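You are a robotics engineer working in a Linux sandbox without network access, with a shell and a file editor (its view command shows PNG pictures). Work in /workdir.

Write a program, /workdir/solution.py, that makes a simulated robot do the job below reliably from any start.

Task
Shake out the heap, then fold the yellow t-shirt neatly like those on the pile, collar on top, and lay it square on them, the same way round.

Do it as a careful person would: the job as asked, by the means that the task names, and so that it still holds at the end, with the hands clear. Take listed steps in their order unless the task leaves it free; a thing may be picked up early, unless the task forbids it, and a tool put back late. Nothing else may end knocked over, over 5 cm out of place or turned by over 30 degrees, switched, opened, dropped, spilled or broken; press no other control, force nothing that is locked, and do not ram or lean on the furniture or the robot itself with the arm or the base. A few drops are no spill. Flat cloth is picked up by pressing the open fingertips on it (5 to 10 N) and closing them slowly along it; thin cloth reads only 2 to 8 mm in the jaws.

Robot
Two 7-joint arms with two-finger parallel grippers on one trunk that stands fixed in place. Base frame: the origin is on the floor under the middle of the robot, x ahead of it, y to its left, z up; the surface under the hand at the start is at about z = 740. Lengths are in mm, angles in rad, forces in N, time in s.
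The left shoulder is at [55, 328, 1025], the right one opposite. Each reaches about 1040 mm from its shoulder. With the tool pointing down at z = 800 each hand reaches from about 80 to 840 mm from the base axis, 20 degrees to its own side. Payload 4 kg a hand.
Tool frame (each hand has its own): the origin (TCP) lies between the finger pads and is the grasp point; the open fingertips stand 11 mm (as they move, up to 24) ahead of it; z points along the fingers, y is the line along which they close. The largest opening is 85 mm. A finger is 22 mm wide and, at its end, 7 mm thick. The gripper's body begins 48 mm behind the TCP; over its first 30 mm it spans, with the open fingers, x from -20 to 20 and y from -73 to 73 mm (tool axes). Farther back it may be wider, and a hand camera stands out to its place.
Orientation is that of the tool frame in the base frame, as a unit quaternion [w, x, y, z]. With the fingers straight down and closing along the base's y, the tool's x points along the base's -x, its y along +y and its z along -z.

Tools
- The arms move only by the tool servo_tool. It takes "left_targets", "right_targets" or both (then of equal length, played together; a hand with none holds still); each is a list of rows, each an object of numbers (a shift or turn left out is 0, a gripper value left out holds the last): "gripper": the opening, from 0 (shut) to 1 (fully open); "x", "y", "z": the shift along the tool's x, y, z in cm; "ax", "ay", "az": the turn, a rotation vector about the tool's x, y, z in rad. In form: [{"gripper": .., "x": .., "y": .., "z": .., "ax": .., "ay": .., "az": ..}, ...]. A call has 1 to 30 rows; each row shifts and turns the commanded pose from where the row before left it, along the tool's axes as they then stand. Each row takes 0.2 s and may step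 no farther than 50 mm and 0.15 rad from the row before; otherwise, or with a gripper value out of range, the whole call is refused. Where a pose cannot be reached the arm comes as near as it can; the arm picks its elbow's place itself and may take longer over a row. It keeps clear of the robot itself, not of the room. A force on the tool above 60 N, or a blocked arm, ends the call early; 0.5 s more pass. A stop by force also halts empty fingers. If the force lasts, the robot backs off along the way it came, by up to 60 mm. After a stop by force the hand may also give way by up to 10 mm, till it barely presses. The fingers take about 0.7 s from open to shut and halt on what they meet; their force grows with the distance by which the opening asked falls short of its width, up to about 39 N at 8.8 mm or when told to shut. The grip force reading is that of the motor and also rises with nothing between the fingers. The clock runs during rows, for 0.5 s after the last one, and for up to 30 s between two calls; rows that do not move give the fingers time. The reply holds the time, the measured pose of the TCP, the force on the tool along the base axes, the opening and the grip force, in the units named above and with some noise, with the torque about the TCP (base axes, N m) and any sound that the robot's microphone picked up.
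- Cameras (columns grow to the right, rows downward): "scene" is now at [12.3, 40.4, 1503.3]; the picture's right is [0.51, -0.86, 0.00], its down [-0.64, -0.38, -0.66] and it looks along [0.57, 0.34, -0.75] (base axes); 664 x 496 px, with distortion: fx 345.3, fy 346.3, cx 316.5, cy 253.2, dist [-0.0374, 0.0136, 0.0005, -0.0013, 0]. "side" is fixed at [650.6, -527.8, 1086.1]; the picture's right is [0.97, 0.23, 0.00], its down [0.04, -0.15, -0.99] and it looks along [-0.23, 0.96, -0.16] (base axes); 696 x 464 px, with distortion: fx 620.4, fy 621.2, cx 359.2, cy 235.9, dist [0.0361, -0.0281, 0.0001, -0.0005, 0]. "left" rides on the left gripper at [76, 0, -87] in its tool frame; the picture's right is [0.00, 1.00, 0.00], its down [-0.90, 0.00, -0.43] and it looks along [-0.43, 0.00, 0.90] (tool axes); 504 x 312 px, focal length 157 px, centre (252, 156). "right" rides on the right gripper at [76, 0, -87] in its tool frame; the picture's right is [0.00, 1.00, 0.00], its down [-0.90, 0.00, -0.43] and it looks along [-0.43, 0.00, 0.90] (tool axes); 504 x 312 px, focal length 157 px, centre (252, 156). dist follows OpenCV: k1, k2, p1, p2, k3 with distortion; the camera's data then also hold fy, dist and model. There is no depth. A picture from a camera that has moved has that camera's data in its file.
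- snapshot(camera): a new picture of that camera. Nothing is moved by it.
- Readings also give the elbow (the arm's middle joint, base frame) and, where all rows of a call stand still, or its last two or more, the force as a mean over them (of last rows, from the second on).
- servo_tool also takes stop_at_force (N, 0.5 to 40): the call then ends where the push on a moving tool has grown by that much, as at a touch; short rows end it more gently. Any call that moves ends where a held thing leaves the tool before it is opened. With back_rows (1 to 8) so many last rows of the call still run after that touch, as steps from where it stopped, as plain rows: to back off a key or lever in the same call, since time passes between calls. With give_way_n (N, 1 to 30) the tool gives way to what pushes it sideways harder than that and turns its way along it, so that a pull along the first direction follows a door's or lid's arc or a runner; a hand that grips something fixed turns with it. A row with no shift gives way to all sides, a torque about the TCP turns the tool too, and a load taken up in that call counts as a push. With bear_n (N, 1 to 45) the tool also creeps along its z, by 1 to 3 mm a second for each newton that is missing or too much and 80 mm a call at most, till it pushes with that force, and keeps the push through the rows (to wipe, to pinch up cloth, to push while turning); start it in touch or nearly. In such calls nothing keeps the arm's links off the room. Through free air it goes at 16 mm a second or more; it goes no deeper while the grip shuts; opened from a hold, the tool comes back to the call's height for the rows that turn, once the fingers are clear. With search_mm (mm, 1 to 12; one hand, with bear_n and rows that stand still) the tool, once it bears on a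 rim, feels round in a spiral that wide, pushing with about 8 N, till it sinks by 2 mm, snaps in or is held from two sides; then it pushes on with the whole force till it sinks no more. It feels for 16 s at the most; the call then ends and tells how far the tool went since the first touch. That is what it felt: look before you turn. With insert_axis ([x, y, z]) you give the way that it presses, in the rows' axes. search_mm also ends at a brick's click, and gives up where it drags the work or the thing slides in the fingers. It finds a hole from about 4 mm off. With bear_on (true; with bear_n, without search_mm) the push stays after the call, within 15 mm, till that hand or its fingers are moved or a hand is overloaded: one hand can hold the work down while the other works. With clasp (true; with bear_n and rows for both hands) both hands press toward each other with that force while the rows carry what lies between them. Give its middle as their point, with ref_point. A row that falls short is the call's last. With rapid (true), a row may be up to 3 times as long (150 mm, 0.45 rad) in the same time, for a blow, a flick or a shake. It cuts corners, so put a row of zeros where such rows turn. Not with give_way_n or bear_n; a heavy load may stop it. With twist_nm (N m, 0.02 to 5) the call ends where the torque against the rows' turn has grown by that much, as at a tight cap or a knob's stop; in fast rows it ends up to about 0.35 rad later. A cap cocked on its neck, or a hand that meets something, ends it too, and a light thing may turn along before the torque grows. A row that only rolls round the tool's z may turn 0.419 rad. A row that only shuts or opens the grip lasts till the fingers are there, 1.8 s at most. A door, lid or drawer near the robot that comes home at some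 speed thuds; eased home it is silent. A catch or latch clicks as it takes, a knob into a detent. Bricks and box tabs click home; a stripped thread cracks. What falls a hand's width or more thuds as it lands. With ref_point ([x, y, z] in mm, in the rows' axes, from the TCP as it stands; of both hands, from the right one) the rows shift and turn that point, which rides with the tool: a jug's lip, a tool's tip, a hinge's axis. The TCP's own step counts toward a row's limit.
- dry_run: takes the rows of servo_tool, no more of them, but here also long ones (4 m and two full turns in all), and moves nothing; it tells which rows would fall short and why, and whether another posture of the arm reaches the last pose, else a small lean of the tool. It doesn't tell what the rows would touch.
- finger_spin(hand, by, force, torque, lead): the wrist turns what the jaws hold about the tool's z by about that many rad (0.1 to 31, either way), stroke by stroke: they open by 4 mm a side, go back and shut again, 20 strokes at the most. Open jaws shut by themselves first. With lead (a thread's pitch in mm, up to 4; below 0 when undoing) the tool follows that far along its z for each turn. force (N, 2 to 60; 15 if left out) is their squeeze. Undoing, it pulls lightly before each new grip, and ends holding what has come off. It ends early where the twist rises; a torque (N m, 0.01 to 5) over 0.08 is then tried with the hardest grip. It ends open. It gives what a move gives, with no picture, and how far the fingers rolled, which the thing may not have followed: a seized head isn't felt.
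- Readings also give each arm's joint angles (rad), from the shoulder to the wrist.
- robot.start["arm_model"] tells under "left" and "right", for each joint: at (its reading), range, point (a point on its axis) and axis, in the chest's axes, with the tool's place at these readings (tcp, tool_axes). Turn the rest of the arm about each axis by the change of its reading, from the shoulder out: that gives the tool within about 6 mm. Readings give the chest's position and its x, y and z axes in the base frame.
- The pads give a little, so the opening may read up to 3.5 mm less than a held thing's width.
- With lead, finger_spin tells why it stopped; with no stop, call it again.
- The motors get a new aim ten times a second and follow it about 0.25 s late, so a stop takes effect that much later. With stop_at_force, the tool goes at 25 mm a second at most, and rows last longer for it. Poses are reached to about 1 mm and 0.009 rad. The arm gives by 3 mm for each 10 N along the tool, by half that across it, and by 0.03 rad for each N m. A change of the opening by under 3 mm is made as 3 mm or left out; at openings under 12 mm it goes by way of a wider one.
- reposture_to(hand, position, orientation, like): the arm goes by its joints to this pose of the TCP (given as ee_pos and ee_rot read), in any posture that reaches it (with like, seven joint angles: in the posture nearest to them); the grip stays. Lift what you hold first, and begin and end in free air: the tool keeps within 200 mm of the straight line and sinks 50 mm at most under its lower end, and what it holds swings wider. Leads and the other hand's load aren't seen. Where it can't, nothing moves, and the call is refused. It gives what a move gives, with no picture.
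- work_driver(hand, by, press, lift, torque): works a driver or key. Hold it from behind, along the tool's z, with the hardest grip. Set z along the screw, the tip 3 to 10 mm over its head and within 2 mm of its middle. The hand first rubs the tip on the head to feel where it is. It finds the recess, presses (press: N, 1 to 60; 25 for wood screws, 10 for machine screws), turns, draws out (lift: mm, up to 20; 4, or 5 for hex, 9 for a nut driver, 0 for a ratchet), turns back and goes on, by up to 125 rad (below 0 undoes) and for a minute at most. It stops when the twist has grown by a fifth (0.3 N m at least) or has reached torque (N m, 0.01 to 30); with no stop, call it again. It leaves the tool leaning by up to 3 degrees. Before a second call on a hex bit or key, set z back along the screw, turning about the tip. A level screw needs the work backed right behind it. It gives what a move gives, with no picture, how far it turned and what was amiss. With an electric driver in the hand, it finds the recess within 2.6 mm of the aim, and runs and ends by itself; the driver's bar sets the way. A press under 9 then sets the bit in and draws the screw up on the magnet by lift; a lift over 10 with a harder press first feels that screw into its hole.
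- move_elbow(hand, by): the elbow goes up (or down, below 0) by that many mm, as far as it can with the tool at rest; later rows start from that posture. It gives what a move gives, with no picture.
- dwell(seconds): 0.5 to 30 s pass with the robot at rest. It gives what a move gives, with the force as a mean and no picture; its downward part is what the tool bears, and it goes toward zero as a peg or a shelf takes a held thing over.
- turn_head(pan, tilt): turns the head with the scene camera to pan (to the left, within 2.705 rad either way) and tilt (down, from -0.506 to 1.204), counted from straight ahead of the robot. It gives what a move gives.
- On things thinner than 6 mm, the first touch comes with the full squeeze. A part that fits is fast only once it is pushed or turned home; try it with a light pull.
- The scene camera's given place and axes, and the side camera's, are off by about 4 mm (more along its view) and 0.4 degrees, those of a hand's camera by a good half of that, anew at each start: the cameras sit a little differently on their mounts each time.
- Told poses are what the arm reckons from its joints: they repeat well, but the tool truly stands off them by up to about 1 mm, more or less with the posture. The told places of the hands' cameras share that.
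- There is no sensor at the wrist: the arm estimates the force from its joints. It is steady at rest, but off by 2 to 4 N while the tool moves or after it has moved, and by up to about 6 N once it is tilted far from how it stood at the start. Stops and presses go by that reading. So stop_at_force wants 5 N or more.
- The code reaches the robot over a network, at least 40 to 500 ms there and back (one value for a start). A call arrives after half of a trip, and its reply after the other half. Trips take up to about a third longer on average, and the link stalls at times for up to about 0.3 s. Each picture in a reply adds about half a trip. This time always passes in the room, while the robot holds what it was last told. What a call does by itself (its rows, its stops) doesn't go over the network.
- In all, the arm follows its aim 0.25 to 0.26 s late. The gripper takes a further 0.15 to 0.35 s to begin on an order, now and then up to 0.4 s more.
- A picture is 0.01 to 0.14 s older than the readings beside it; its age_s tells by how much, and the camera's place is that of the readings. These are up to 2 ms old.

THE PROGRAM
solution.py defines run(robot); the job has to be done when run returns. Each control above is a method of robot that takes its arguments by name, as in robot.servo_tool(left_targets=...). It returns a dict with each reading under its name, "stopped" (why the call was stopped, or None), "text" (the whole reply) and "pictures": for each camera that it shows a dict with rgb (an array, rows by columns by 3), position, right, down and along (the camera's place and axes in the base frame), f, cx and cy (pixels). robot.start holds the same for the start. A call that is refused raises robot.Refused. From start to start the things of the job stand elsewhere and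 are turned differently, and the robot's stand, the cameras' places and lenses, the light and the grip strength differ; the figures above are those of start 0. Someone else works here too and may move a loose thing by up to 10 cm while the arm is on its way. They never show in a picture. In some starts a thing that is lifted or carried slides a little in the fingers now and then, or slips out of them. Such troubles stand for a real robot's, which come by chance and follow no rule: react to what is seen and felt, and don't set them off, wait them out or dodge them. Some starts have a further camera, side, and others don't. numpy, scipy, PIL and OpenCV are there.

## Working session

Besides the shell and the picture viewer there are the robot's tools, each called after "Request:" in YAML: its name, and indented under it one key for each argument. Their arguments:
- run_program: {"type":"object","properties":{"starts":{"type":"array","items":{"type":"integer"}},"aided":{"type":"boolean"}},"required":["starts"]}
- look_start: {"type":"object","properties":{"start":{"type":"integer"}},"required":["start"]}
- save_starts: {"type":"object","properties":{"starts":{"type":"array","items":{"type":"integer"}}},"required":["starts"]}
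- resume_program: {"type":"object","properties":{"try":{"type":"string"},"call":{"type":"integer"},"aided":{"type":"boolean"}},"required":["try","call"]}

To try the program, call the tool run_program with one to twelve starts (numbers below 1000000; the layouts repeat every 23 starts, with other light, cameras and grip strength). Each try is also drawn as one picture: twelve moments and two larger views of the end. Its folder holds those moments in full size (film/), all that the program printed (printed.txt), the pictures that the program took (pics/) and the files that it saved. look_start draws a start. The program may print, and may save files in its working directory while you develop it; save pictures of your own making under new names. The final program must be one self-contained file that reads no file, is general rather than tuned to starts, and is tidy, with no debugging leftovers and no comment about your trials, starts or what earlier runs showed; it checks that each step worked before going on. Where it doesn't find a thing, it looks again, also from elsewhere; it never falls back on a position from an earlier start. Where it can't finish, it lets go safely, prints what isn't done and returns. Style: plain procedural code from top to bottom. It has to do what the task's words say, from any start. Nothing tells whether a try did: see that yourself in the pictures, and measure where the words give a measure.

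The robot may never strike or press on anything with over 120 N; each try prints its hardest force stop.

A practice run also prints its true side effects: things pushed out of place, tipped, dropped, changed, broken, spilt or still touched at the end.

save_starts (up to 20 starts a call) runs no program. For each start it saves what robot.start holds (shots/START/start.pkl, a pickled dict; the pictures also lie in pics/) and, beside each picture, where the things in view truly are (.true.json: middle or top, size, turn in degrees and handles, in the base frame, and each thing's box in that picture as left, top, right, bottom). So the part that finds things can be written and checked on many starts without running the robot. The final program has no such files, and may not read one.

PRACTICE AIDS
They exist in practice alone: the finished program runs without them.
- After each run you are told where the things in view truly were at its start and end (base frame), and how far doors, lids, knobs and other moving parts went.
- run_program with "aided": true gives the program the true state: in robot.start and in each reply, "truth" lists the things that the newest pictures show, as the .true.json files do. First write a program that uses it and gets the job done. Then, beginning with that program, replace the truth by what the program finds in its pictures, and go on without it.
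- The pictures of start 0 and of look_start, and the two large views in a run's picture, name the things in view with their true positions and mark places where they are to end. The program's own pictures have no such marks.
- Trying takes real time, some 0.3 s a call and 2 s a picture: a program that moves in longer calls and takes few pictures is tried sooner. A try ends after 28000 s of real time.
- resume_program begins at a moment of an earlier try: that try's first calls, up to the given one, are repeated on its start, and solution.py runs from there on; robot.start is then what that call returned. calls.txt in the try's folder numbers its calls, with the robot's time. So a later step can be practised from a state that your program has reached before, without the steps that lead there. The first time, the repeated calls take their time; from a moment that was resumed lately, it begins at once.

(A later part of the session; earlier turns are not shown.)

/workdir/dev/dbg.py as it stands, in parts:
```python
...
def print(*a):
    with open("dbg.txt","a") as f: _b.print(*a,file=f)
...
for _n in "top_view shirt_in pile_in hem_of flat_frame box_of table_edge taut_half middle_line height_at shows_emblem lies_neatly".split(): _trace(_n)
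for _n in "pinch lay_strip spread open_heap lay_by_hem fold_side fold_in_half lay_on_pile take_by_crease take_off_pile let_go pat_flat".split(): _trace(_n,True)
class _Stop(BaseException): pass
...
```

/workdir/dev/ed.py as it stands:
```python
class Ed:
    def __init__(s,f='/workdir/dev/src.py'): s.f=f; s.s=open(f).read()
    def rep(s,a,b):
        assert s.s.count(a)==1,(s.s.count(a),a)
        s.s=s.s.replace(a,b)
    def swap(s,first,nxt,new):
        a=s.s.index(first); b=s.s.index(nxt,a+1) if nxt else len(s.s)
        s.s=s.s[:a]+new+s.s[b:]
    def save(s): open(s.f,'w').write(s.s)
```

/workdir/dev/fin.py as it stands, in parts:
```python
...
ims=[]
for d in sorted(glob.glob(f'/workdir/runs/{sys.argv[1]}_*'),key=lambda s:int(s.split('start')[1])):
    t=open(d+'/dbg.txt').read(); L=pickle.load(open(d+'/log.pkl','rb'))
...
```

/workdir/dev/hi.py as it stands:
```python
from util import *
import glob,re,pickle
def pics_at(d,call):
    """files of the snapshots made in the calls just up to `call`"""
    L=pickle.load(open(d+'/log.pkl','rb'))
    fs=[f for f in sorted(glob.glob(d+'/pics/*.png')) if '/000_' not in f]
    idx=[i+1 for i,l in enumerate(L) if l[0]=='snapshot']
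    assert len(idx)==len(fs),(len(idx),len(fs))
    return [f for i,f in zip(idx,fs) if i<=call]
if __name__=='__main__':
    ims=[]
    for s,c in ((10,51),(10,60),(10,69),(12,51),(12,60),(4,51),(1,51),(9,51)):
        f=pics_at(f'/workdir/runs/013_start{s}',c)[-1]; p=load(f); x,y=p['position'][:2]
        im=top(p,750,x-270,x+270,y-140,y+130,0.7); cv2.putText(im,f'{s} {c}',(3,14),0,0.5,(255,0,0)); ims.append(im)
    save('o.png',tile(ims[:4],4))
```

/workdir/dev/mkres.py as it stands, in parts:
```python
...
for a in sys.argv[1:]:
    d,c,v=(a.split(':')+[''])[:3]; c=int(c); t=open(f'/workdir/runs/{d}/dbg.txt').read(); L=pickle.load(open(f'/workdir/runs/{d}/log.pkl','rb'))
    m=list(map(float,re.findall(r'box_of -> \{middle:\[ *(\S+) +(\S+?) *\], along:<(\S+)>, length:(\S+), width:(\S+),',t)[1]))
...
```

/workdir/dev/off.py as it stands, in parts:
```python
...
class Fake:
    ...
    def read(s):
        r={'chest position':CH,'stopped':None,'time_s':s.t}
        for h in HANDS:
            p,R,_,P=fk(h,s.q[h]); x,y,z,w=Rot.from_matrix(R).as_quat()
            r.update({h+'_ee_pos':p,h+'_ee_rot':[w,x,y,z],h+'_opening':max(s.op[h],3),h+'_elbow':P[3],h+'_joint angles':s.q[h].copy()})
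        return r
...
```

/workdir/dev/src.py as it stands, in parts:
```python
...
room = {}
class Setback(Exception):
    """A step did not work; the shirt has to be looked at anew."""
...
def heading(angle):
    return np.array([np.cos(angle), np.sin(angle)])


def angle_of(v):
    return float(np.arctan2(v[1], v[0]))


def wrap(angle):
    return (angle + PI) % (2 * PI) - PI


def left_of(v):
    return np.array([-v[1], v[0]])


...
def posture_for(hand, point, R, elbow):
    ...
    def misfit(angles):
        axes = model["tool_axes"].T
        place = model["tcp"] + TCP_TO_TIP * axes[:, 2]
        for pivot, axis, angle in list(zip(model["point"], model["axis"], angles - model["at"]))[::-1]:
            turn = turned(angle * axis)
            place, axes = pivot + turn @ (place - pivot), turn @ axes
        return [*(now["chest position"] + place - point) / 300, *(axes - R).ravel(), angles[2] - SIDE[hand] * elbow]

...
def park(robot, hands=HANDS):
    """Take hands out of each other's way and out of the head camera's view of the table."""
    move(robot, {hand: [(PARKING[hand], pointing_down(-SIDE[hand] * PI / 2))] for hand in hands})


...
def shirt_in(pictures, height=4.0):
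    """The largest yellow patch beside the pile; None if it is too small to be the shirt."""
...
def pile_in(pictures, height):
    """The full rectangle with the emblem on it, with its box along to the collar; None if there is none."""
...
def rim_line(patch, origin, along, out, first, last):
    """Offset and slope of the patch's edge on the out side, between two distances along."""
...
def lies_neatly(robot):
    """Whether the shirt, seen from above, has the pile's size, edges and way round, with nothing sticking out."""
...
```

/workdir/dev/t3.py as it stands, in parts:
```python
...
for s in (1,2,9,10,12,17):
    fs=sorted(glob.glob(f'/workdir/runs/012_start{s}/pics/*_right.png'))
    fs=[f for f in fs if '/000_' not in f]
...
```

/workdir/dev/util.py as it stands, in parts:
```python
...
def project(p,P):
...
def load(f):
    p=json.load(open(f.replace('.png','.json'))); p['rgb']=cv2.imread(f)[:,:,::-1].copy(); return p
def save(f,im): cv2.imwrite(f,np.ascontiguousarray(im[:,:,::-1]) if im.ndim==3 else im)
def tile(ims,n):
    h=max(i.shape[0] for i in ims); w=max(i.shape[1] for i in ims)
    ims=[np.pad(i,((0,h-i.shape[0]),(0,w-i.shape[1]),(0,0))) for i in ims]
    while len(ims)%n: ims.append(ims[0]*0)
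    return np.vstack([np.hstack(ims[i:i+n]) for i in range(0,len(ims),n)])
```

View /workdir/dev/o.png

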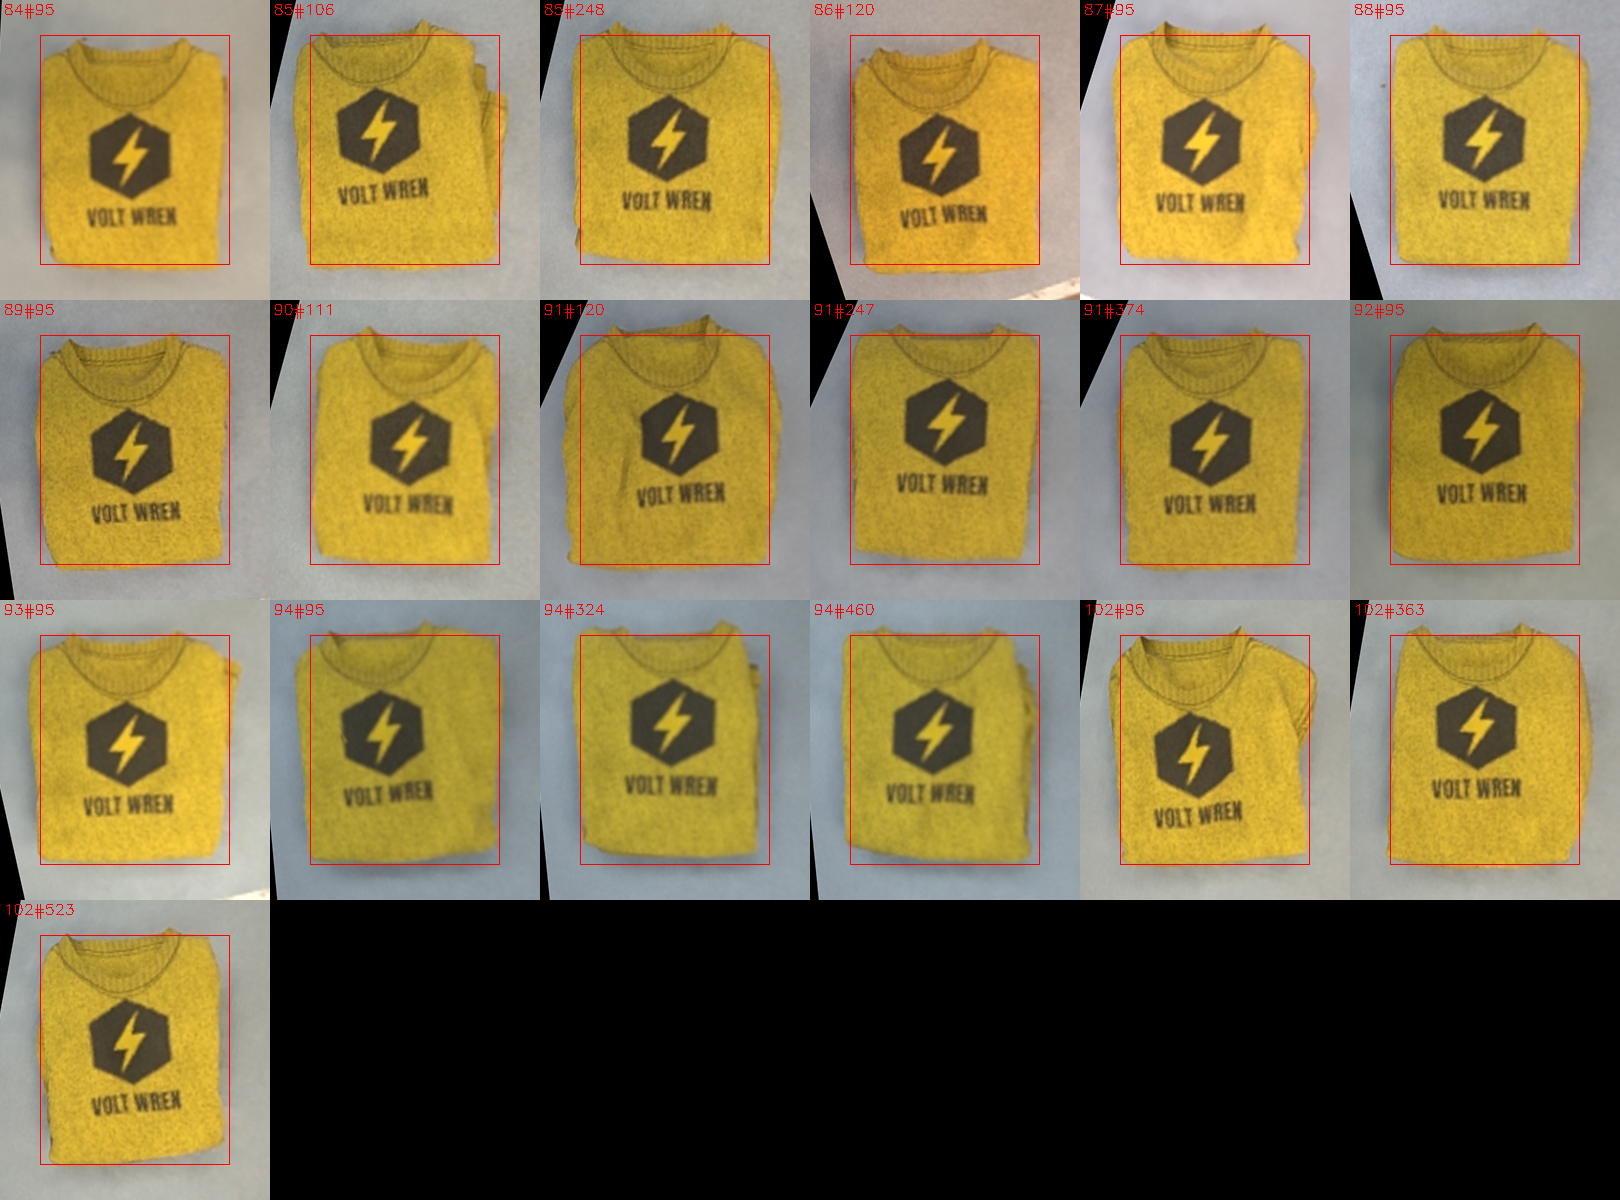

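```bash
cd /workdir/dev; cat > t16.py <<'E'
from hi import *
import src,sys
from src import *
np.set_printoptions(precision=0,suppress=True,linewidth=200)
A=lambda s:np.array(s.split(),float)
for run in sys.argv[1:]:
  for d in sorted(glob.glob(f'/workdir/runs/{run}_*')):
    t=open(d+'/dbg.txt').read(); L=pickle.load(open(d+'/log.pkl','rb'))
    m=re.findall(r'box_of -> \{middle:\[ *(\S+) +(-[3-5]\d\d\S*?) *\], along:<(\S+)>, length:(\S+), width:(\S+),',t)[1]; x,y,a,l,w=map(float,m)
    room.update(table=740.,edge=200.,pile=dict(middle=np.array([x,y]),along=heading(np.radians(a)),length=215,width=181,height=42))
    def sh(c,h): return shirt_in([dict(p,rgb=p['rgb'][:165].copy()) for p in map(load,pics_at(d,c)[-2:])],h)
    def neck(c):
        T=[q for l in L[c-2:c] for q in l[2].get('truth',[]) if q['name']=='yellow t-shirt']
        return (np.array(T[-1]['neck'][:2])-o)@out if T else np.nan
    for mm in re.finditer(r'#(\d+)\] fold_in_half .*origin:\[(.*?)\], up:<(.*?)>',t):
        o=A(mm[2]); up=heading(np.radians(float(mm[3]))); out=left_of(up)
        c0=int(re.findall(r'#(\d+)\] fold_side',t[:mm.start()])[-2])
        u0,v0=((sh(c0,4)['cells']-o)@np.array([out,up]).T).T
        u,v=((sh(int(mm[1]),8)['cells']-o)@np.array([out,up]).T).T
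        ov=re.search(r'overhang \[(.*?)\].*\[(.*?)\]\n|Setback',t[mm.end():])
        if not ov or not ov[1]: continue
        print(d.split('start')[1],mm[1],round(o[0]),'slv',np.array([u0.max(),-u0.min()]),'edges',np.array([[(s*u)[abs(v-k)<8].max(initial=0) for k in(30,210,365)] for s in (1,-1)]).ravel(),'neck',np.array([neck(c0),neck(int(mm[1]))]),'ov',A(ov[1])[:2],'emb',A(ov[2])[0],'in',round(A(ov[2])[0]-(A(ov[1])[0]-A(ov[1])[1])/2))
E
python3 t16.py 043 036
```

```text
102 78 552 slv [212. 207.] edges [ 91.  97. 101.  79.  87.  89.] neck [-8. -9.] ov [12.  9.] emb 19.6 in 18
102 346 550 slv [205. 184.] edges [88. 94. 91. 81. 91. 92.] neck [-28. -28.] ov [ 3. 16.] emb 7.3 in 14
102 506 549 slv [184. 236.] edges [84. 84. 79. 82. 86. 85.] neck [-3. -4.] ov [ 4. -3.] emb 2.6 in -1
84 78 511 slv [228. 246.] edges [78. 79. 83. 81. 85. 90.] neck [ 1. -5.] ov [2. 1.] emb 3.5 in 3
85 89 480 slv [203. 188.] edges [89. 83. 75. 74. 93. 87.] neck [-26. -27.] ov [18. 10.] emb 24.1 in 20
85 231 523 slv [235. 187.] edges [ 89. 105. 111.  79.  85.  84.] neck [7. 5.] ov [ 9. 15.] emb 5.5 in 8
86 103 510 slv [182. 255.] edges [74. 84. 86. 79. 85. 86.] neck [-14. -13.] ov [2. 5.] emb 5.4 in 7
87 78 508 slv [230. 208.] edges [80. 87. 86. 86. 86. 87.] neck [-8. -8.] ov [ 8. 10.] emb 11.5 in 12
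88 78 513 slv [229. 213.] edges [76. 83. 77. 79. 85. 94.] neck [ -9. -13.] ov [ 2. 12.] emb 1.2 in 6
89 78 515 slv [199. 241.] edges [74. 83. 86. 84. 87. 88.] neck [2. 3.] ov [8. 2.] emb 2.2 in 0
90 94 512 slv [227. 215.] edges [74. 82. 79. 92. 90. 91.] neck [7. 5.] ov [-1.  3.] emb -7.6 in -6
91 103 514 slv [226. 231.] edges [82. 96. 94. 76. 92. 94.] neck [-2. -3.] ov [17. 14.] emb -6.6 in -8
91 230 512 slv [207. 219.] edges [75. 80. 81. 81. 85. 86.] neck [ 3. -2.] ov [-0.  4.] emb -3.3 in -2
91 357 510 slv [198. 219.] edges [76. 83. 83. 80. 81. 83.] neck [-8. -7.] ov [ 3. -1.] emb 1.5 in 0
92 78 518 slv [197. 198.] edges [87. 88. 91. 82. 82. 83.] neck [ 1. -0.] ov [3. 6.] emb 2.9 in 4
93 78 516 slv [238. 214.] edges [89. 93. 87. 77. 88. 91.] neck [4. 3.] ov [15. 10.] emb 7.8 in 5
94 78 599 slv [183. 201.] edges [89. 91. 97. 76. 85. 84.] neck [-6. -4.] ov [16.  4.] emb 20.4 in 15
94 307 602 slv [200. 211.] edges [85. 83. 67. 86. 79. 76.] neck [-6. -5.] ov [ 9. -8.] emb 1.6 in -7
94 443 598 slv [193. 216.] edges [94. 98. 77. 88. 83. 83.] neck [ -9. -10.] ov [10. -2.] emb 10.3 in 4
72 78 502 slv [240. 207.] edges [86. 87. 83. 84. 86. 92.] neck [nan nan] ov [2. 4.] emb 1.1 in 2
73 78 514 slv [190. 196.] edges [76. 82. 87. 84. 89. 88.] neck [nan nan] ov [6. 5.] emb 2.0 in 1
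74 78 521 slv [182. 188.] edges [76. 88. 90. 78. 84. 86.] neck [nan nan] ov [ 8. 10.] emb 10.6 in 11
75 78 513 slv [239. 198.] edges [71. 82. 83. 79. 86. 92.] neck [nan nan] ov [ 3. -2.] emb 0.6 in -2
76 103 513 slv [187. 208.] edges [76. 82. 82. 83. 86. 86.] neck [nan nan] ov [ 3. -1.] emb -0.6 in -2
77 78 513 slv [231. 205.] edges [87. 92. 94. 83. 85. 87.] neck [nan nan] ov [8. 3.] emb 16.9 in 14
77 202 512 slv [204. 216.] edges [83. 87. 86. 80. 80. 81.] neck [nan nan] ov [ 3. -3.] emb 6.2 in 3
78 78 510 slv [238. 241.] edges [76. 85. 85. 83. 85. 91.] neck [nan nan] ov [5. 4.] emb 1.5 in 1
79 78 548 slv [222. 201.] edges [88. 91. 87. 91. 92. 93.] neck [nan nan] ov [ 5. 14.] emb 14.2 in 19
80 78 506 slv [234. 200.] edges [79. 88. 85. 79. 85. 88.] neck [nan nan] ov [-3. 13.] emb -10.9 in -3
81 78 518 slv [230. 244.] edges [86. 92. 92. 78. 88. 88.] neck [nan nan] ov [7. 2.] emb 2.0 in 0
82 78 517 slv [224. 197.] edges [82. 87. 80. 79. 87. 92.] neck [nan nan] ov [ 1. 11.] emb 10.6 in 16
83 78 509 slv [245. 200.] edges [79. 84. 83. 80. 86. 91.] neck [nan nan] ov [6. 7.] emb 0.9 in 2
```

```bash
cd /workdir/dev; python3 - <<'E'
from util import *
import glob,re
ims=[]
x0,x1,y0,y1=200,1000,-340,440
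for d in ("043_start85","043_start94","043_start102"):
    t=open(f'/workdir/runs/{d}/dbg.txt').read()
    ev=re.findall(r'\[(\d+)s \d+r #\d+\] (open_heap|lay_by_hem|fold_side|let_go)',t)
    ts=[(int(a),n) for i,(a,n) in enumerate(ev) if (i and ev[i-1][1]=='lay_by_hem') or (n=='fold_side' and ev[i-1][1]!='fold_side')]
    for f in sorted(glob.glob(f'/workdir/runs/{d}/map*shir[23].jpg')):
        s=int(re.search(r'_(\d+)s_',f)[1])
        for a,n in ts:
          if abs(s-a)<=1:
            im=cv2.imread(f)[:,:,::-1]
            im=cv2.resize(im[(1100-x1)//2:(1100-x0)//2,(700-y1)//2:(700-y0)//2],None,fx=.75,fy=.75,interpolation=cv2.INTER_AREA)
            cv2.putText(im,d.split('start')[-1]+f' {s}s ->'+n,(3,12),0,0.42,(255,0,0)); ims.append(im)
save('/workdir/dev/o.png',tile(ims,6))
E
```

```text
(no output)
```

View /workdir/dev/o.png

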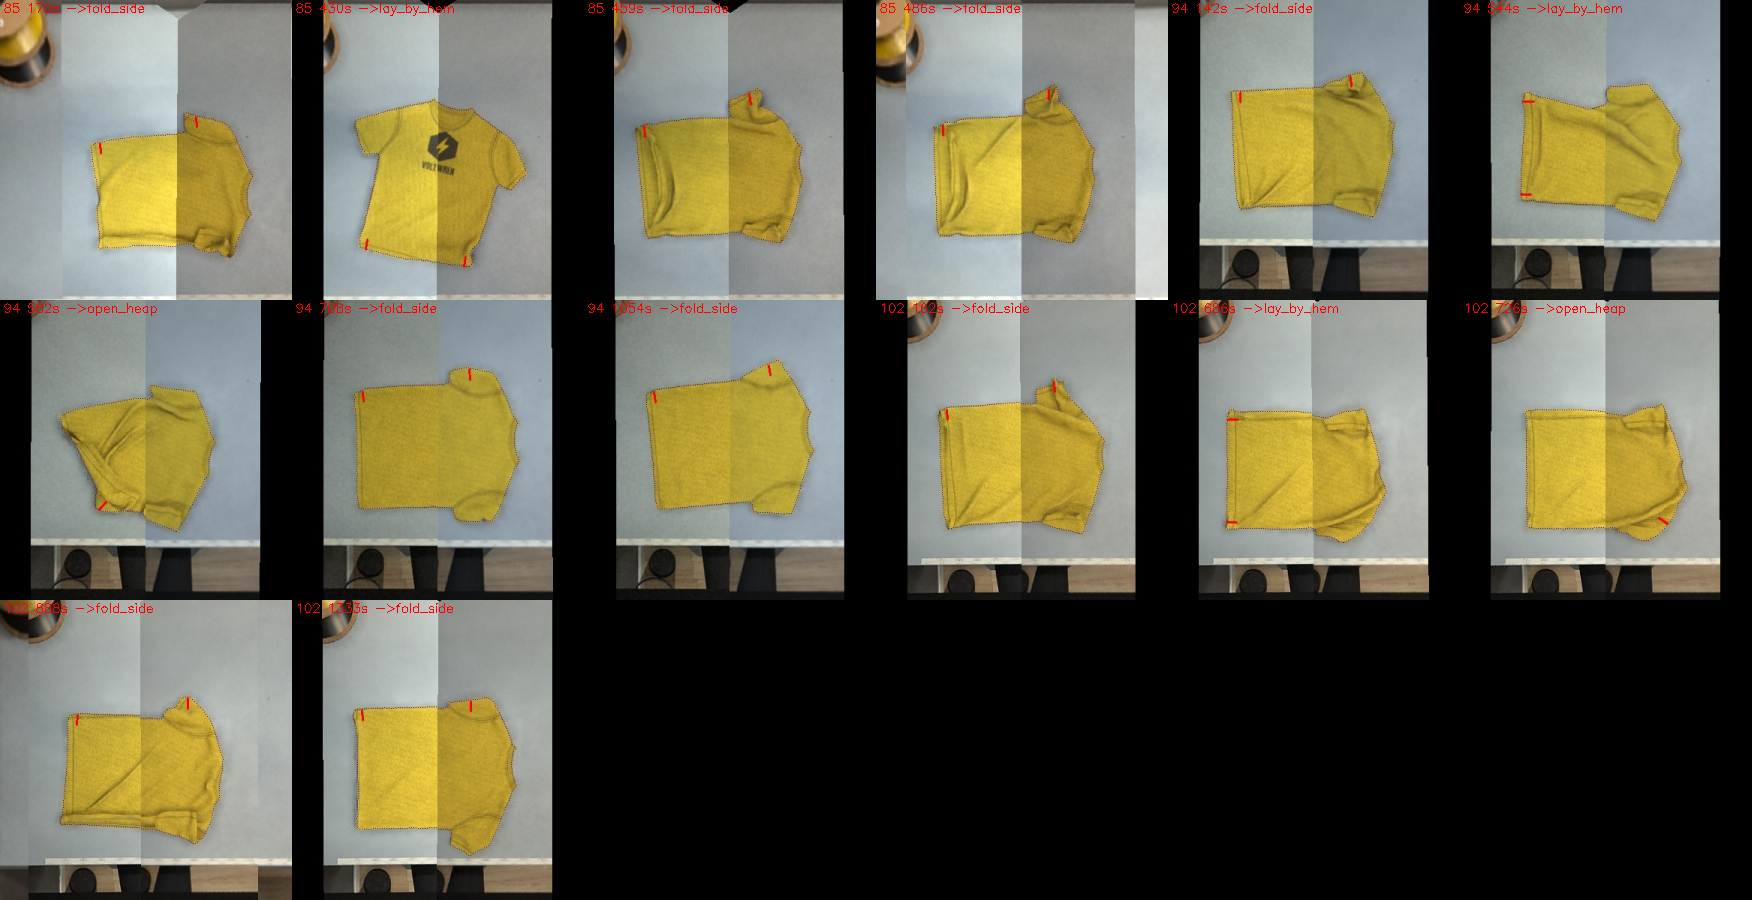

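```bash
cd /workdir/dev; cp src.py src_043.py; python3 - <<'E'
from ed import Ed
e=Ed()
e.rep('(packet["length"] / 2 - 31)','(packet["length"] / 2 - 26)')
e.rep('''    print("overhang", reach - pile_reach, reach[:3] - edges, 100 * slopes, shift @ sides.T[:, [0, 3]])
    flush = (reach - pile_reach).max() < 19 and (reach - pile_reach).reshape(2, 2).sum(axis=1).max() < 26
''','''    flush = overhang.max() < 17 and overhang.reshape(2, 2).sum(axis=1).max() < 25
''')
e.rep('''    shift = top["emblem"] - pile["emblem"]
''','''    overhang, shift = reach - pile_reach, top["emblem"] - pile["emblem"]
''')
e.rep('-12 < shift @ along < 30','-15 < shift @ along < 30')
e.save()
E
python3 - <<'E'
import ast,re
s=open('/workdir/dev/src.py').read(); T=ast.parse(s)
names=[n.name for n in T.body if isinstance(n,(ast.FunctionDef,ast.ClassDef))]+[x.id for n in T.body if isinstance(n,ast.Assign) for t in n.targets for x in ast.walk(t) if isinstance(x,ast.Name)]
print('unused',[n for n in names if len(re.findall(r'\b'+n+r'\b',s))<2])
for f in T.body:
    if isinstance(f,ast.FunctionDef):
        st={x.id for x in ast.walk(f) if isinstance(x,ast.Name) and isinstance(x.ctx,ast.Store)}|{a.arg for a in f.args.args}
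        ld={x.id for x in ast.walk(f) if isinstance(x,ast.Name) and isinstance(x.ctx,ast.Load)}
        if st-ld-{'_'}: print(f.name,st-ld)
E
grep -n "print(" src.py; sed -n '/^def lies_neatly/,$p' src.py; ls ../runs/043_start84 | grep -v map; cat ../runs/043_start84/printed.txt | tail -5; ls ../runs/043_start84/pics | tail -4
```

```text
unused []
358:            print("While letting go:", trouble)
991:                print("Done: the shirt lies folded on the pile.")
994:            print("Setback:", trouble)
997:            print("Setback: a part that is to be measured is not in the picture")
999:    print("Not done:", undone)
def lies_neatly(robot):
    """Whether the shirt, seen from above, has the pile's size, edges and way round, with nothing sticking out."""
    pile = room["pile"]
    top = measure_pile(robot, pile["middle"], pile["height"] + 22)
    if not top:
        return False
    along, across = pile["along"], left_of(pile["along"])
    sides = np.array([across, -across, -along, along])
    reach, pile_reach = (np.percentile((p["cells"] - pile["middle"]) @ sides.T, 99.9, axis=0) for p in (top, pile))
    edges, slopes = np.transpose([rim_line(top, pile["middle"], left_of(out), out, -70, 71) for out in sides[:3]])
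    overhang, shift = reach - pile_reach, top["emblem"] - pile["emblem"]
    flush = overhang.max() < 17 and overhang.reshape(2, 2).sum(axis=1).max() < 25
    square = top["along"] @ along > 0.9 and abs(slopes.mean()) < 0.07 and (reach[:3] - edges).max() < 12
    return flush and square and abs(shift @ across) < 15 and -15 < shift @ along < 30


def take_off_pile(robot):
    """Pluck a shirt that lies badly off the pile, and lay it on the table."""
    spot = room["pile"]["middle"]
    height = height_at(robot, spot, room["pile"]["height"] + 80) - room["table"]
    if height < room["pile"]["height"] + 2:
        raise Setback("the shirt is neither on the table nor on the pile")
    pinch(robot, {"right": (spot, heading(0), pointing_down(PI / 2))}, height + 2)
    move(robot, {"right": [(above(spot, 380),)]})
    lay_strip(robot, "right")
    let_go(robot)


def run(robot):
    now.update(robot.start)
    room.clear()
    room.update(table=740.0, arms=robot.start["arm_model"])
    for attempt in range(ATTEMPTS):
        try:
            undone = "the shirt is not shaken out, folded or laid on the pile"
            if "pile" not in room:
                ready_arms(robot)
                learn_table(robot)
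                find_pile(robot)
            if attempt and not look_round(robot, shirt_in, 15.0)[0]:
                take_off_pile(robot)
            shirt, frame = shake_out(robot, attempt)
            undone = "the shirt is not folded or laid on the pile"
            for side in (1, -1):
                shirt = fold_side(robot, shirt, frame, side)
            packet = fold_in_half(robot, shirt, frame)
            undone = "the shirt does not lie neatly on the pile"
            grips = take_by_crease(robot, packet)
            lay_on_pile(robot, packet, grips)
            let_go(robot)
            pat_flat(robot)
            neat = lies_neatly(robot)
            park(robot)
            if neat:
                print("Done: the shirt lies folded on the pile.")
                return
        except (Setback, robot.Refused) as trouble:
            print("Setback:", trouble)
            let_go(robot)
        except (ValueError, IndexError):
            print("Setback: a part that is to be measured is not in the picture")
            let_go(robot)
    print("Not done:", undone)
calls.txt
dbg.txt
film
film.png
log.pkl
pics
printed.txt
solution.py
114_right.json
114_right.png
135_right.json
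135_right.png
```

```bash
cd /workdir/dev; python3 - <<'E'
from ed import Ed
e=Ed()
e.rep('''            neat = lies_neatly(robot)
            park(robot)
            if neat:
                print("Done: the shirt lies folded on the pile.")
                return
''','''            if not lies_neatly(robot):
                raise Setback(undone)
            park(robot)
            print("Done: the shirt lies folded on the pile.")
            return
''')
e.save()
E
cat > val.py <<'E'
"""val.py RUN: final pictures against the true top shirt of the pile"""
from util import *
import sys,glob,src
P={3:(409,-477,-73),4:(458,-464,-71),5:(412,-510,-104),6:(503,-451,-115),7:(453,-445,-86),8:(480,-497,-109),9:(450,-356,-82),10:(564,-521,-80),11:(481,-490,-96),12:(450,-498,-70),13:(454,-508,-71),14:(402,-406,-71),15:(454,-485,-87),16:(428,-464,-77),17:(400,-480,-107),18:(415,-501,-73),19:(425,-511,-107),20:(404,-497,-99),21:(435,-524,-75),22:(500,-451,-66),0:(501,-443,-91),1:(401,-510,-103),2:(592,-463,-96)}
ims=[]; np.set_printoptions(precision=0,suppress=True); src.room['table']=740.
for d in sorted(glob.glob(f'/workdir/runs/{sys.argv[1]}_*'),key=lambda s:int(s.split('start')[1])):
    n=int(d.split('start')[1]); x,y,a=P[n%23]; a=src.heading(np.radians(a+90)); l=src.left_of(a); c=np.array([x,y],float)
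    p=load(sorted(glob.glob(d+'/pics/*_right.png'),key=lambda f:int(f.split('/')[-1].split('_')[0]))[-1]); W=150
    t=src.pile_in([dict(p,rgb=p['rgb'][:165].copy())],52.)
    said=[s for s in open(d+'/printed.txt').read().split('\n') if s]
    if t:
        u,v=((t['cells']-c)@np.array([a,l]).T).T
        print(n,'edges L R crease collar',np.array([v.max()-93.5,-v.min()-93.5,-u.min()-113.5,u.max()-113.5]),'size',np.array([t['width']-189,t['length']-229]),'turn',round(np.degrees(src.wrap(src.angle_of(t['along'])-src.angle_of(a)))),'fill',round(t['fill'],2),'emb',round((t['emblem']-t['middle'])@src.left_of(t['along'])),[s[:48] for s in said[:-1]],said[-1][:8])
    else: print(n,'NO RECT',said)
    U,V=np.meshgrid(np.arange(W,-W,-1.),np.arange(W-15,-W+15,-1.),indexing='ij'); Q=c+U[...,None]*a+V[...,None]*l
    uv=project(p,np.dstack([Q,U*0+792])).astype('f4')-.5; im=cv2.remap(p['rgb'],uv[...,0],uv[...,1],cv2.INTER_CUBIC)
    cv2.rectangle(im,(int(W-15-94.5),int(W-114.5)),(int(W-15+94.5),int(W+114.5)),(255,0,0)); cv2.putText(im,str(n),(3,14),0,0.5,(255,0,0)); ims.append(im)
save('o.png',tile(ims,6))
E
cp src.py ../solution.py; cd ..; python3 -c "import solution"
```

```text
(no output)
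```

Request:
run_program:
  starts: [115,116,117,118,119,120,121,122,123,124,125,126]

```text
start 115: the program ran to its end; ended at 1078 s after 437 calls; force stops 0; side effects: none; picture: runs/044_start115/film.png
truly, at the start (base frame, mm): yellow t-shirt middle [628.0, 331.0, 772.0], its own corners (two of the hem, then the upper outer ends) [[628.0, 410.0, 741.0], [632.0, 337.0, 741.0], [527.0, 286.0, 741.0], [708.0, 382.0, 741.0]], the middle of its top edge [601.0, 248.0, 745.0], 20% lying open
truly, at the end (base frame, mm): yellow t-shirt middle [495.0, -438.0, 793.0], its own corners (two of the hem, then the upper outer ends) [[607.0, -389.0, 784.0], [579.0, -476.0, 787.0], [540.0, -479.0, 797.0], [510.0, -443.0, 790.0]], the middle of its top edge [610.0, -445.0, 783.0], 27% lying open; folded yellow t-shirt middle [501.0, -443.0, 771.0], turned -91.0 degrees; folded yellow t-shirt middle [511.0, -441.0, 750.0], turned -94.0 degrees
Setback: the shirt does not come to lie open
Setback: the shirt does not lie neatly on the pile
Done: the shirt lies folded on the pile.

start 116: the program ran to its end; ended at 303 s after 108 calls; force stops 0; side effects: none; picture: runs/044_start116/film.png
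truly, at the start (base frame, mm): yellow t-shirt middle [614.0, 257.0, 772.0], its own corners (two of the hem, then the upper outer ends) [[620.0, 336.0, 741.0], [618.0, 263.0, 741.0], [509.0, 221.0, 741.0], [698.0, 300.0, 741.0]], the middle of its top edge [580.0, 177.0, 745.0], 21% lying open
truly, at the end (base frame, mm): yellow t-shirt middle [383.0, -507.0, 794.0], its own corners (two of the hem, then the upper outer ends) [[490.0, -486.0, 786.0], [450.0, -588.0, 783.0], [445.0, -504.0, 798.0], [419.0, -519.0, 798.0]], the middle of its top edge [498.0, -543.0, 783.0], 29% lying open; folded yellow t-shirt middle [401.0, -510.0, 771.0], turned -103.0 degrees; folded yellow t-shirt middle [410.0, -510.0, 750.0], turned -106.0 degrees
Done: the shirt lies folded on the pile.

start 117: the program ran to its end; ended at 327 s after 123 calls; force stops 0; side effects: none; picture: runs/044_start117/film.png
truly, at the start (base frame, mm): yellow t-shirt middle [691.0, 347.0, 772.0], its own corners (two of the hem, then the upper outer ends) [[685.0, 426.0, 741.0], [695.0, 353.0, 741.0], [594.0, 295.0, 741.0], [767.0, 403.0, 741.0]], the middle of its top edge [671.0, 262.0, 745.0], 20% lying open
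truly, at the end (base frame, mm): yellow t-shirt middle [594.0, -458.0, 793.0], its own corners (two of the hem, then the upper outer ends) [[689.0, -410.0, 789.0], [678.0, -527.0, 786.0], [616.0, -530.0, 799.0], [645.0, -477.0, 792.0]], the middle of its top edge [710.0, -463.0, 778.0], 29% lying open; folded yellow t-shirt middle [592.0, -463.0, 771.0], turned -96.0 degrees; folded yellow t-shirt middle [602.0, -465.0, 750.0], turned -98.0 degrees
Done: the shirt lies folded on the pile.

start 118: the program ran to its end; ended at 3169 s after 1247 calls; force stops 0; side effects: none; picture: runs/044_start118/film.png
truly, at the start (base frame, mm): yellow t-shirt middle [593.0, 250.0, 772.0], its own corners (two of the hem, then the upper outer ends) [[611.0, 327.0, 741.0], [598.0, 255.0, 741.0], [485.0, 230.0, 741.0], [682.0, 281.0, 741.0]], the middle of its top edge [548.0, 175.0, 745.0], 21% lying open
truly, at the end (base frame, mm): yellow t-shirt middle [390.0, -489.0, 796.0], its own corners (two of the hem, then the upper outer ends) [[453.0, -418.0, 783.0], [460.0, -509.0, 783.0], [437.0, -524.0, 801.0], [446.0, -421.0, 804.0]], the middle of its top edge [502.0, -441.0, 783.0], 26% lying open; folded yellow t-shirt middle [409.0, -477.0, 771.0], turned -73.0 degrees; folded yellow t-shirt middle [418.0, -466.0, 750.0], turned -76.0 degrees
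Setback: the shirt does not lie neatly on the pile
Setback: the shirt does not lie neatly on the pile
Setback: the shirt does not lie neatly on the pile
Setback: stopped in row 3 (right hand): the held thing left the tool; the commanded pose is now the measured one
Setback: the shirt does not lie neatly on the pile
Setback: the shirt does not lie neatly on the pile
Setback: the shirt does not lie neatly on the pile
Done: the shirt lies folded on the pile.

start 119: the program ran to its end; ended at 286 s after 108 calls; force stops 0; side effects: none; picture: runs/044_start119/film.png
truly, at the start (base frame, mm): yellow t-shirt middle [671.0, 347.0, 772.0], its own corners (two of the hem, then the upper outer ends) [[670.0, 426.0, 741.0], [675.0, 353.0, 741.0], [570.0, 302.0, 741.0], [750.0, 399.0, 741.0]], the middle of its top edge [645.0, 264.0, 745.0], 21% lying open
truly, at the end (base frame, mm): yellow t-shirt middle [448.0, -469.0, 793.0], its own corners (two of the hem, then the upper outer ends) [[528.0, -381.0, 783.0], [548.0, -491.0, 792.0], [475.0, -458.0, 806.0], [495.0, -503.0, 794.0]], the middle of its top edge [560.0, -430.0, 783.0], 29% lying open; folded yellow t-shirt middle [458.0, -463.0, 771.0], turned -71.0 degrees; folded yellow t-shirt middle [467.0, -453.0, 750.0], turned -74.0 degrees
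Done: the shirt lies folded on the pile.

start 120: the program ran to its end; ended at 310 s after 108 calls; force stops 0; side effects: none; picture: runs/044_start120/film.png
truly, at the start (base frame, mm): yellow t-shirt middle [621.0, 262.0, 772.0], its own corners (two of the hem, then the upper outer ends) [[611.0, 340.0, 741.0], [624.0, 269.0, 741.0], [525.0, 206.0, 741.0], [694.0, 321.0, 741.0]], the middle of its top edge [603.0, 177.0, 745.0], 20% lying open
truly, at the end (base frame, mm): yellow t-shirt middle [395.0, -507.0, 793.0], its own corners (two of the hem, then the upper outer ends) [[492.0, -504.0, 788.0], [478.0, -586.0, 786.0], [435.0, -481.0, 803.0], [431.0, -537.0, 796.0]], the middle of its top edge [503.0, -547.0, 783.0], 27% lying open; folded yellow t-shirt middle [412.0, -510.0, 771.0], turned -104.0 degrees; folded yellow t-shirt middle [421.0, -511.0, 750.0], turned -107.0 degrees
Done: the shirt lies folded on the pile.

start 121: the program ran to its end; ended at 274 s after 108 calls; force stops 0; side effects: none; picture: runs/044_start121/film.png
truly, at the start (base frame, mm): yellow t-shirt middle [676.0, 380.0, 772.0], its own corners (two of the hem, then the upper outer ends) [[683.0, 459.0, 741.0], [680.0, 386.0, 741.0], [571.0, 346.0, 741.0], [760.0, 423.0, 741.0]], the middle of its top edge [641.0, 300.0, 745.0], 21% lying open
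truly, at the end (base frame, mm): yellow t-shirt middle [499.0, -449.0, 794.0], its own corners (two of the hem, then the upper outer ends) [[602.0, -460.0, 786.0], [559.0, -522.0, 786.0], [545.0, -437.0, 794.0], [509.0, -486.0, 795.0]], the middle of its top edge [608.0, -492.0, 783.0], 26% lying open; folded yellow t-shirt middle [504.0, -451.0, 771.0], turned -115.0 degrees; folded yellow t-shirt middle [513.0, -447.0, 750.0], turned -118.0 degrees
Done: the shirt lies folded on the pile.

start 122: the program ran to its end; ended at 379 s after 138 calls; force stops 0; side effects: none; picture: runs/044_start122/film.png
truly, at the start (base frame, mm): yellow t-shirt middle [614.0, 305.0, 772.0], its own corners (two of the hem, then the upper outer ends) [[642.0, 379.0, 741.0], [620.0, 310.0, 741.0], [504.0, 299.0, 741.0], [707.0, 325.0, 741.0]], the middle of its top edge [560.0, 237.0, 745.0], 20% lying open
truly, at the end (base frame, mm): yellow t-shirt middle [442.0, -443.0, 794.0], its own corners (two of the hem, then the upper outer ends) [[523.0, -386.0, 785.0], [520.0, -475.0, 784.0], [484.0, -437.0, 803.0], [454.0, -440.0, 786.0]], the middle of its top edge [566.0, -417.0, 783.0], 28% lying open; folded yellow t-shirt middle [453.0, -445.0, 771.0], turned -86.0 degrees; folded yellow t-shirt middle [466.0, -438.0, 750.0], turned -88.0 degrees
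Done: the shirt lies folded on the pile.

start 123: the program ran to its end; ended at 265 s after 108 calls; force stops 0; side effects: none; picture: runs/044_start123/film.png
truly, at the start (base frame, mm): yellow t-shirt middle [659.0, 254.0, 772.0], its own corners (two of the hem, then the upper outer ends) [[678.0, 331.0, 741.0], [664.0, 259.0, 741.0], [550.0, 235.0, 741.0], [749.0, 283.0, 741.0]], the middle of its top edge [613.0, 180.0, 745.0], 21% lying open
truly, at the end (base frame, mm): yellow t-shirt middle [469.0, -494.0, 794.0], its own corners (two of the hem, then the upper outer ends) [[576.0, -484.0, 785.0], [517.0, -620.0, 782.0], [506.0, -477.0, 798.0], [495.0, -512.0, 797.0]], the middle of its top edge [577.0, -538.0, 783.0], 29% lying open; folded yellow t-shirt middle [480.0, -497.0, 771.0], turned -109.0 degrees; folded yellow t-shirt middle [490.0, -495.0, 750.0], turned -112.0 degrees
Done: the shirt lies folded on the pile.

start 124: the program ran to its end; ended at 1723 s after 654 calls; force stops 0; side effects: none; picture: runs/044_start124/film.png
truly, at the start (base frame, mm): yellow t-shirt middle [585.0, 441.0, 772.0], its own corners (two of the hem, then the upper outer ends) [[555.0, 515.0, 741.0], [586.0, 449.0, 741.0], [508.0, 362.0, 741.0], [639.0, 518.0, 741.0]], the middle of its top edge [591.0, 355.0, 745.0], 20% lying open
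truly, at the end (base frame, mm): yellow t-shirt middle [433.0, -355.0, 794.0], its own corners (two of the hem, then the upper outer ends) [[505.0, -301.0, 783.0], [518.0, -378.0, 788.0], [497.0, -350.0, 795.0], [471.0, -392.0, 797.0]], the middle of its top edge [561.0, -337.0, 783.0], 29% lying open; folded yellow t-shirt middle [461.0, -346.0, 750.0], turned -84.0 degrees
Setback: the shirt does not lie neatly on the pile
Setback: the shirt does not lie neatly on the pile
Setback: the shirt does not lie neatly on the pile
Done: the shirt lies folded on the pile.

start 125: the program ran to its end; ended at 287 s after 108 calls; force stops 0; side effects: none; picture: runs/044_start125/film.png
truly, at the start (base frame, mm): yellow t-shirt middle [658.0, 287.0, 772.0], its own corners (two of the hem, then the upper outer ends) [[681.0, 363.0, 741.0], [663.0, 292.0, 741.0], [548.0, 275.0, 741.0], [749.0, 312.0, 741.0]], the middle of its top edge [607.0, 216.0, 745.0], 20% lying open
truly, at the end (base frame, mm): yellow t-shirt middle [559.0, -520.0, 794.0], its own corners (two of the hem, then the upper outer ends) [[631.0, -468.0, 789.0], [663.0, -546.0, 787.0], [588.0, -519.0, 812.0], [606.0, -511.0, 793.0]], the middle of its top edge [681.0, -501.0, 780.0], 29% lying open; folded yellow t-shirt middle [564.0, -521.0, 771.0], turned -80.0 degrees; folded yellow t-shirt middle [575.0, -509.0, 750.0], turned -83.0 degrees
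Done: the shirt lies folded on the pile.

start 126: the program ran to its end; ended at 267 s after 108 calls; force stops 0; side effects: none; picture: runs/044_start126/film.png
truly, at the start (base frame, mm): yellow t-shirt middle [680.0, 273.0, 772.0], its own corners (two of the hem, then the upper outer ends) [[685.0, 352.0, 741.0], [684.0, 279.0, 741.0], [576.0, 237.0, 741.0], [763.0, 318.0, 741.0]], the middle of its top edge [647.0, 193.0, 745.0], 20% lying open
truly, at the end (base frame, mm): yellow t-shirt middle [476.0, -489.0, 793.0], its own corners (two of the hem, then the upper outer ends) [[577.0, -437.0, 786.0], [545.0, -557.0, 784.0], [535.0, -489.0, 794.0], [535.0, -484.0, 794.0]], the middle of its top edge [601.0, -492.0, 781.0], 31% lying open; folded yellow t-shirt middle [481.0, -489.0, 771.0], turned -96.0 degrees; folded yellow t-shirt middle [491.0, -492.0, 750.0], turned -99.0 degrees
Done: the shirt lies folded on the pile.
```

```bash
cd /workdir/dev; python3 val.py 044
```

```text
115 edges L R crease collar [  5. -13.  -1.   0.] size [-11.  -5.] turn 1 fill 0.93 emb 2 ['Setback: the shirt does not come to lie open', 'Setback: the shirt does not lie neatly on the pi'] Done: th
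116 edges L R crease collar [-3. 10.  7. -1.] size [ 3. -3.] turn -5 fill 0.93 emb 3 [] Done: th
117 edges L R crease collar [ 13.  -5. -10.   7.] size [-3. -8.] turn 5 fill 0.94 emb -6 [] Done: th
118 edges L R crease collar [-10.  -2.  16.  -6.] size [-15.   2.] turn 0 fill 0.94 emb 16 ['Setback: the shirt does not lie neatly on the pi', 'Setback: the shirt does not lie neatly on the pi', 'Setback: the shirt does not lie neatly on the pi', 'Setback: stopped in row 3 (right hand): the held', 'Setback: the shirt does not lie neatly on the pi', 'Setback: the shirt does not lie neatly on the pi', 'Setback: the shirt does not lie neatly on the pi'] Done: th
119 edges L R crease collar [ 4. 12.  2.  3.] size [10. -2.] turn -2 fill 0.92 emb 8 [] Done: th
120 edges L R crease collar [-7. 13.  8. -7.] size [ 0. -6.] turn -3 fill 0.93 emb -1 [] Done: th
121 edges L R crease collar [-3. -5. -5.  2.] size [-13. -10.] turn 3 fill 0.94 emb 5 [] Done: th
122 edges L R crease collar [ 5. -2.  1. 10.] size [-2.  4.] turn 2 fill 0.9 emb 4 [] Done: th
123 edges L R crease collar [-2. 11.  3. -5.] size [ 5. -8.] turn 0 fill 0.92 emb 6 [] Done: th
124 edges L R crease collar [13. -7. 11. 10.] size [ 1. 14.] turn 0 fill 0.94 emb 3 ['Setback: the shirt does not lie neatly on the pi', 'Setback: the shirt does not lie neatly on the pi', 'Setback: the shirt does not lie neatly on the pi'] Done: th
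125 edges L R crease collar [ 3.  2. -5.  7.] size [ 1. -4.] turn -2 fill 0.92 emb 2 [] Done: th
126 edges L R crease collar [ 6. 11. -2.  9.] size [11.  1.] turn 1 fill 0.93 emb 8 [] Done: th
```

View /workdir/dev/o.png

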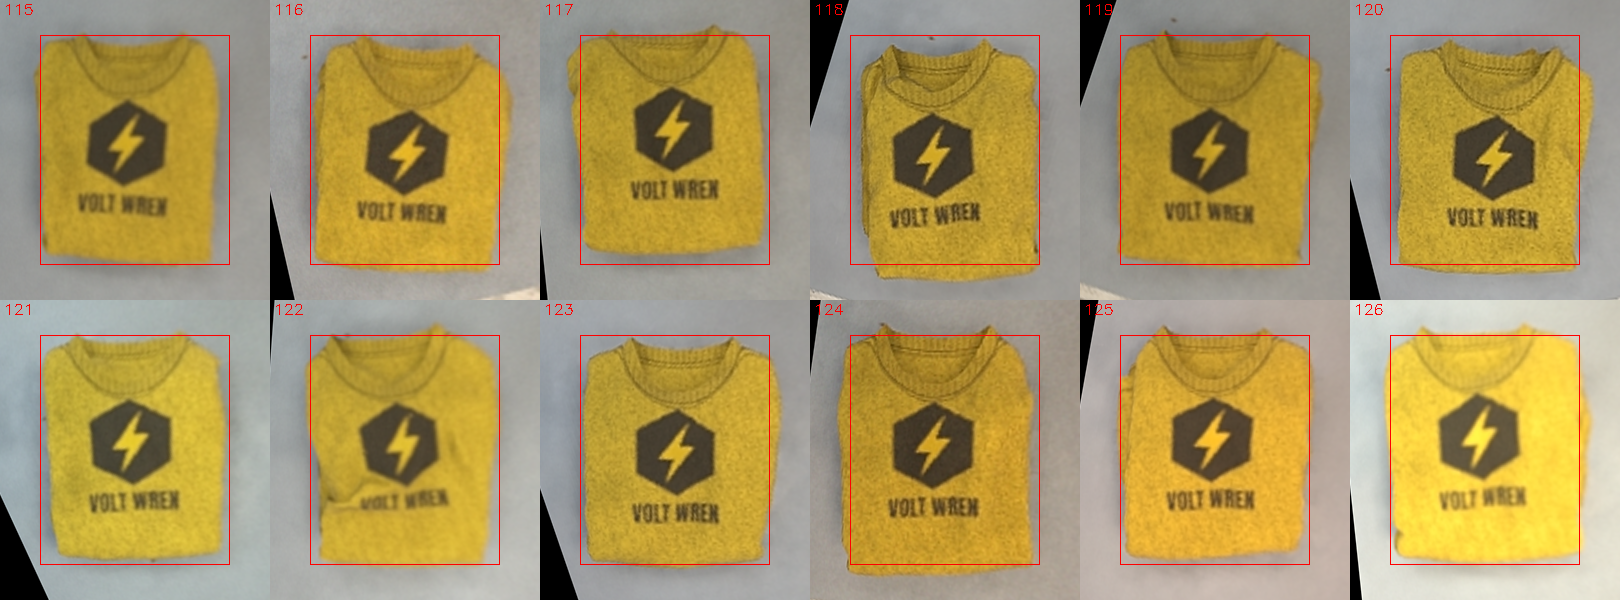

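```bash
cd /workdir/dev; cat > rej.py <<'E'
"""rej.py RUN starts...: every picture of the pile from above, with the numbers of lies_neatly"""
from util import *
import sys,glob,src,json
from src import *
ims=[]; np.set_printoptions(precision=0,suppress=True); room['table']=740.
for n in sys.argv[2:]:
    d=f'/workdir/runs/{sys.argv[1]}_start{n}'; pile=None
    for f in sorted(glob.glob(d+'/pics/*_right.png'),key=lambda f:int(f.split('/')[-1].split('_')[0]))[1:]:
        p=load(f)
        if p['position'][1]>-300: continue
        q=[dict(p,rgb=p['rgb'][:165].copy())]; t=pile_in(q,29.5)
        if pile is None or (t and np.linalg.norm(t['emblem']-pile['emblem'])<1.5 and abs(t['area']-pile['area'])<500): pile=t; continue
        top=pile_in(q,51.5); a=along=pile['along']; l=across=left_of(a); c=pile['middle']+[3,-1]; k=f.split('/')[-1].split('_')[0]
        if top:
            sides = np.array([across, -across, -along, along])
            reach, pile_reach = (np.percentile((p_["cells"] - pile["middle"]) @ sides.T, 99.9, axis=0) for p_ in (top, pile))
            edges, slopes = np.transpose([rim_line(top, pile["middle"], left_of(out), out, -70, 71) for out in sides[:3]])
            print(n,k,'over',reach-pile_reach,'bulge',reach[:3]-edges,'slope',100*slopes,round(100*slopes.mean()),'emb',(top['emblem']-pile['emblem'])@sides.T[:,[0,3]],round(top['along']@along,2))
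        else: print(n,k,'none')
        W=150; U,V=np.meshgrid(np.arange(W,-W,-1.),np.arange(W-15,-W+15,-1.),indexing='ij'); Q=c+U[...,None]*a+V[...,None]*l
        uv=project(p,np.dstack([Q,U*0+792])).astype('f4')-.5; im=cv2.remap(p['rgb'],uv[...,0],uv[...,1],cv2.INTER_CUBIC)
        cv2.rectangle(im,(int(W-15-94.5),int(W-114.5)),(int(W-15+94.5),int(W+114.5)),(255,0,0)); cv2.putText(im,n+' '+k,(3,14),0,0.5,(255,0,0)); ims.append(im)
save('o.png',tile(ims,7))
E
python3 rej.py 044 118 124 115
```

```text
118 135 over [-4. 17. 22. -7.] bulge [0. 6. 1.] slope [-1. 16. -0.] 5 emb [  1. -16.] 1.0
118 313 over [-4. 21. 19. -7.] bulge [0. 2. 1.] slope [-1.  3. -2.] 0 emb [-38. -25.] 1.0
118 446 over [-1.  0. 29. -7.] bulge [2. 3. 3.] slope [-4. -2. -5.] -4 emb [  3. -22.] 1.0
118 628 over [-4.  8. 17. -6.] bulge [0. 3. 0.] slope [-1.  7. -1.] 2 emb [ -7. -17.] 1.0
118 847 over [-0. 22. 15. -6.] bulge [1. 4. 1.] slope [ 5. 11. -0.] 5 emb [-10.  -6.] 1.0
118 1106 over [-3. 24. 10.  4.] bulge [1. 6. 0.] slope [-2. 14.  0.] 4 emb [-9.  3.] 1.0
118 1293 over [-5. -1. 17.  1.] bulge [0. 1. 1.] slope [-1. -0.  1.] 0 emb [14.  5.] 1.0
124 137 over [20.  4. 14. 18.] bulge [2. 3. 1.] slope [-7.  6. -2.] -1 emb [23. 16.] 1.0
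124 275 over [16. -2.  9. 11.] bulge [4. 3. 2.] slope [-11.   6.  -5.] -3 emb [25.  7.] 0.99
124 486 over [ 1. -0. 13. 14.] bulge [1. 3. 3.] slope [-3.  8. -7.] -1 emb [ 4. 22.] 1.0
124 696 over [ 9. -3. 11. 11.] bulge [2. 2. 1.] slope [-2.  2. -3.] -1 emb [ 8. 13.] 1.0
115 335 over [12.  6.  8. 19.] bulge [2. 6. 3.] slope [-4. 14. -1.] 3 emb [15. 24.] 1.0
115 477 over [ 8. -6.  3.  8.] bulge [5. 2. 2.] slope [-6.  3.  6.] 1 emb [ 5. 14.] 1.0
```

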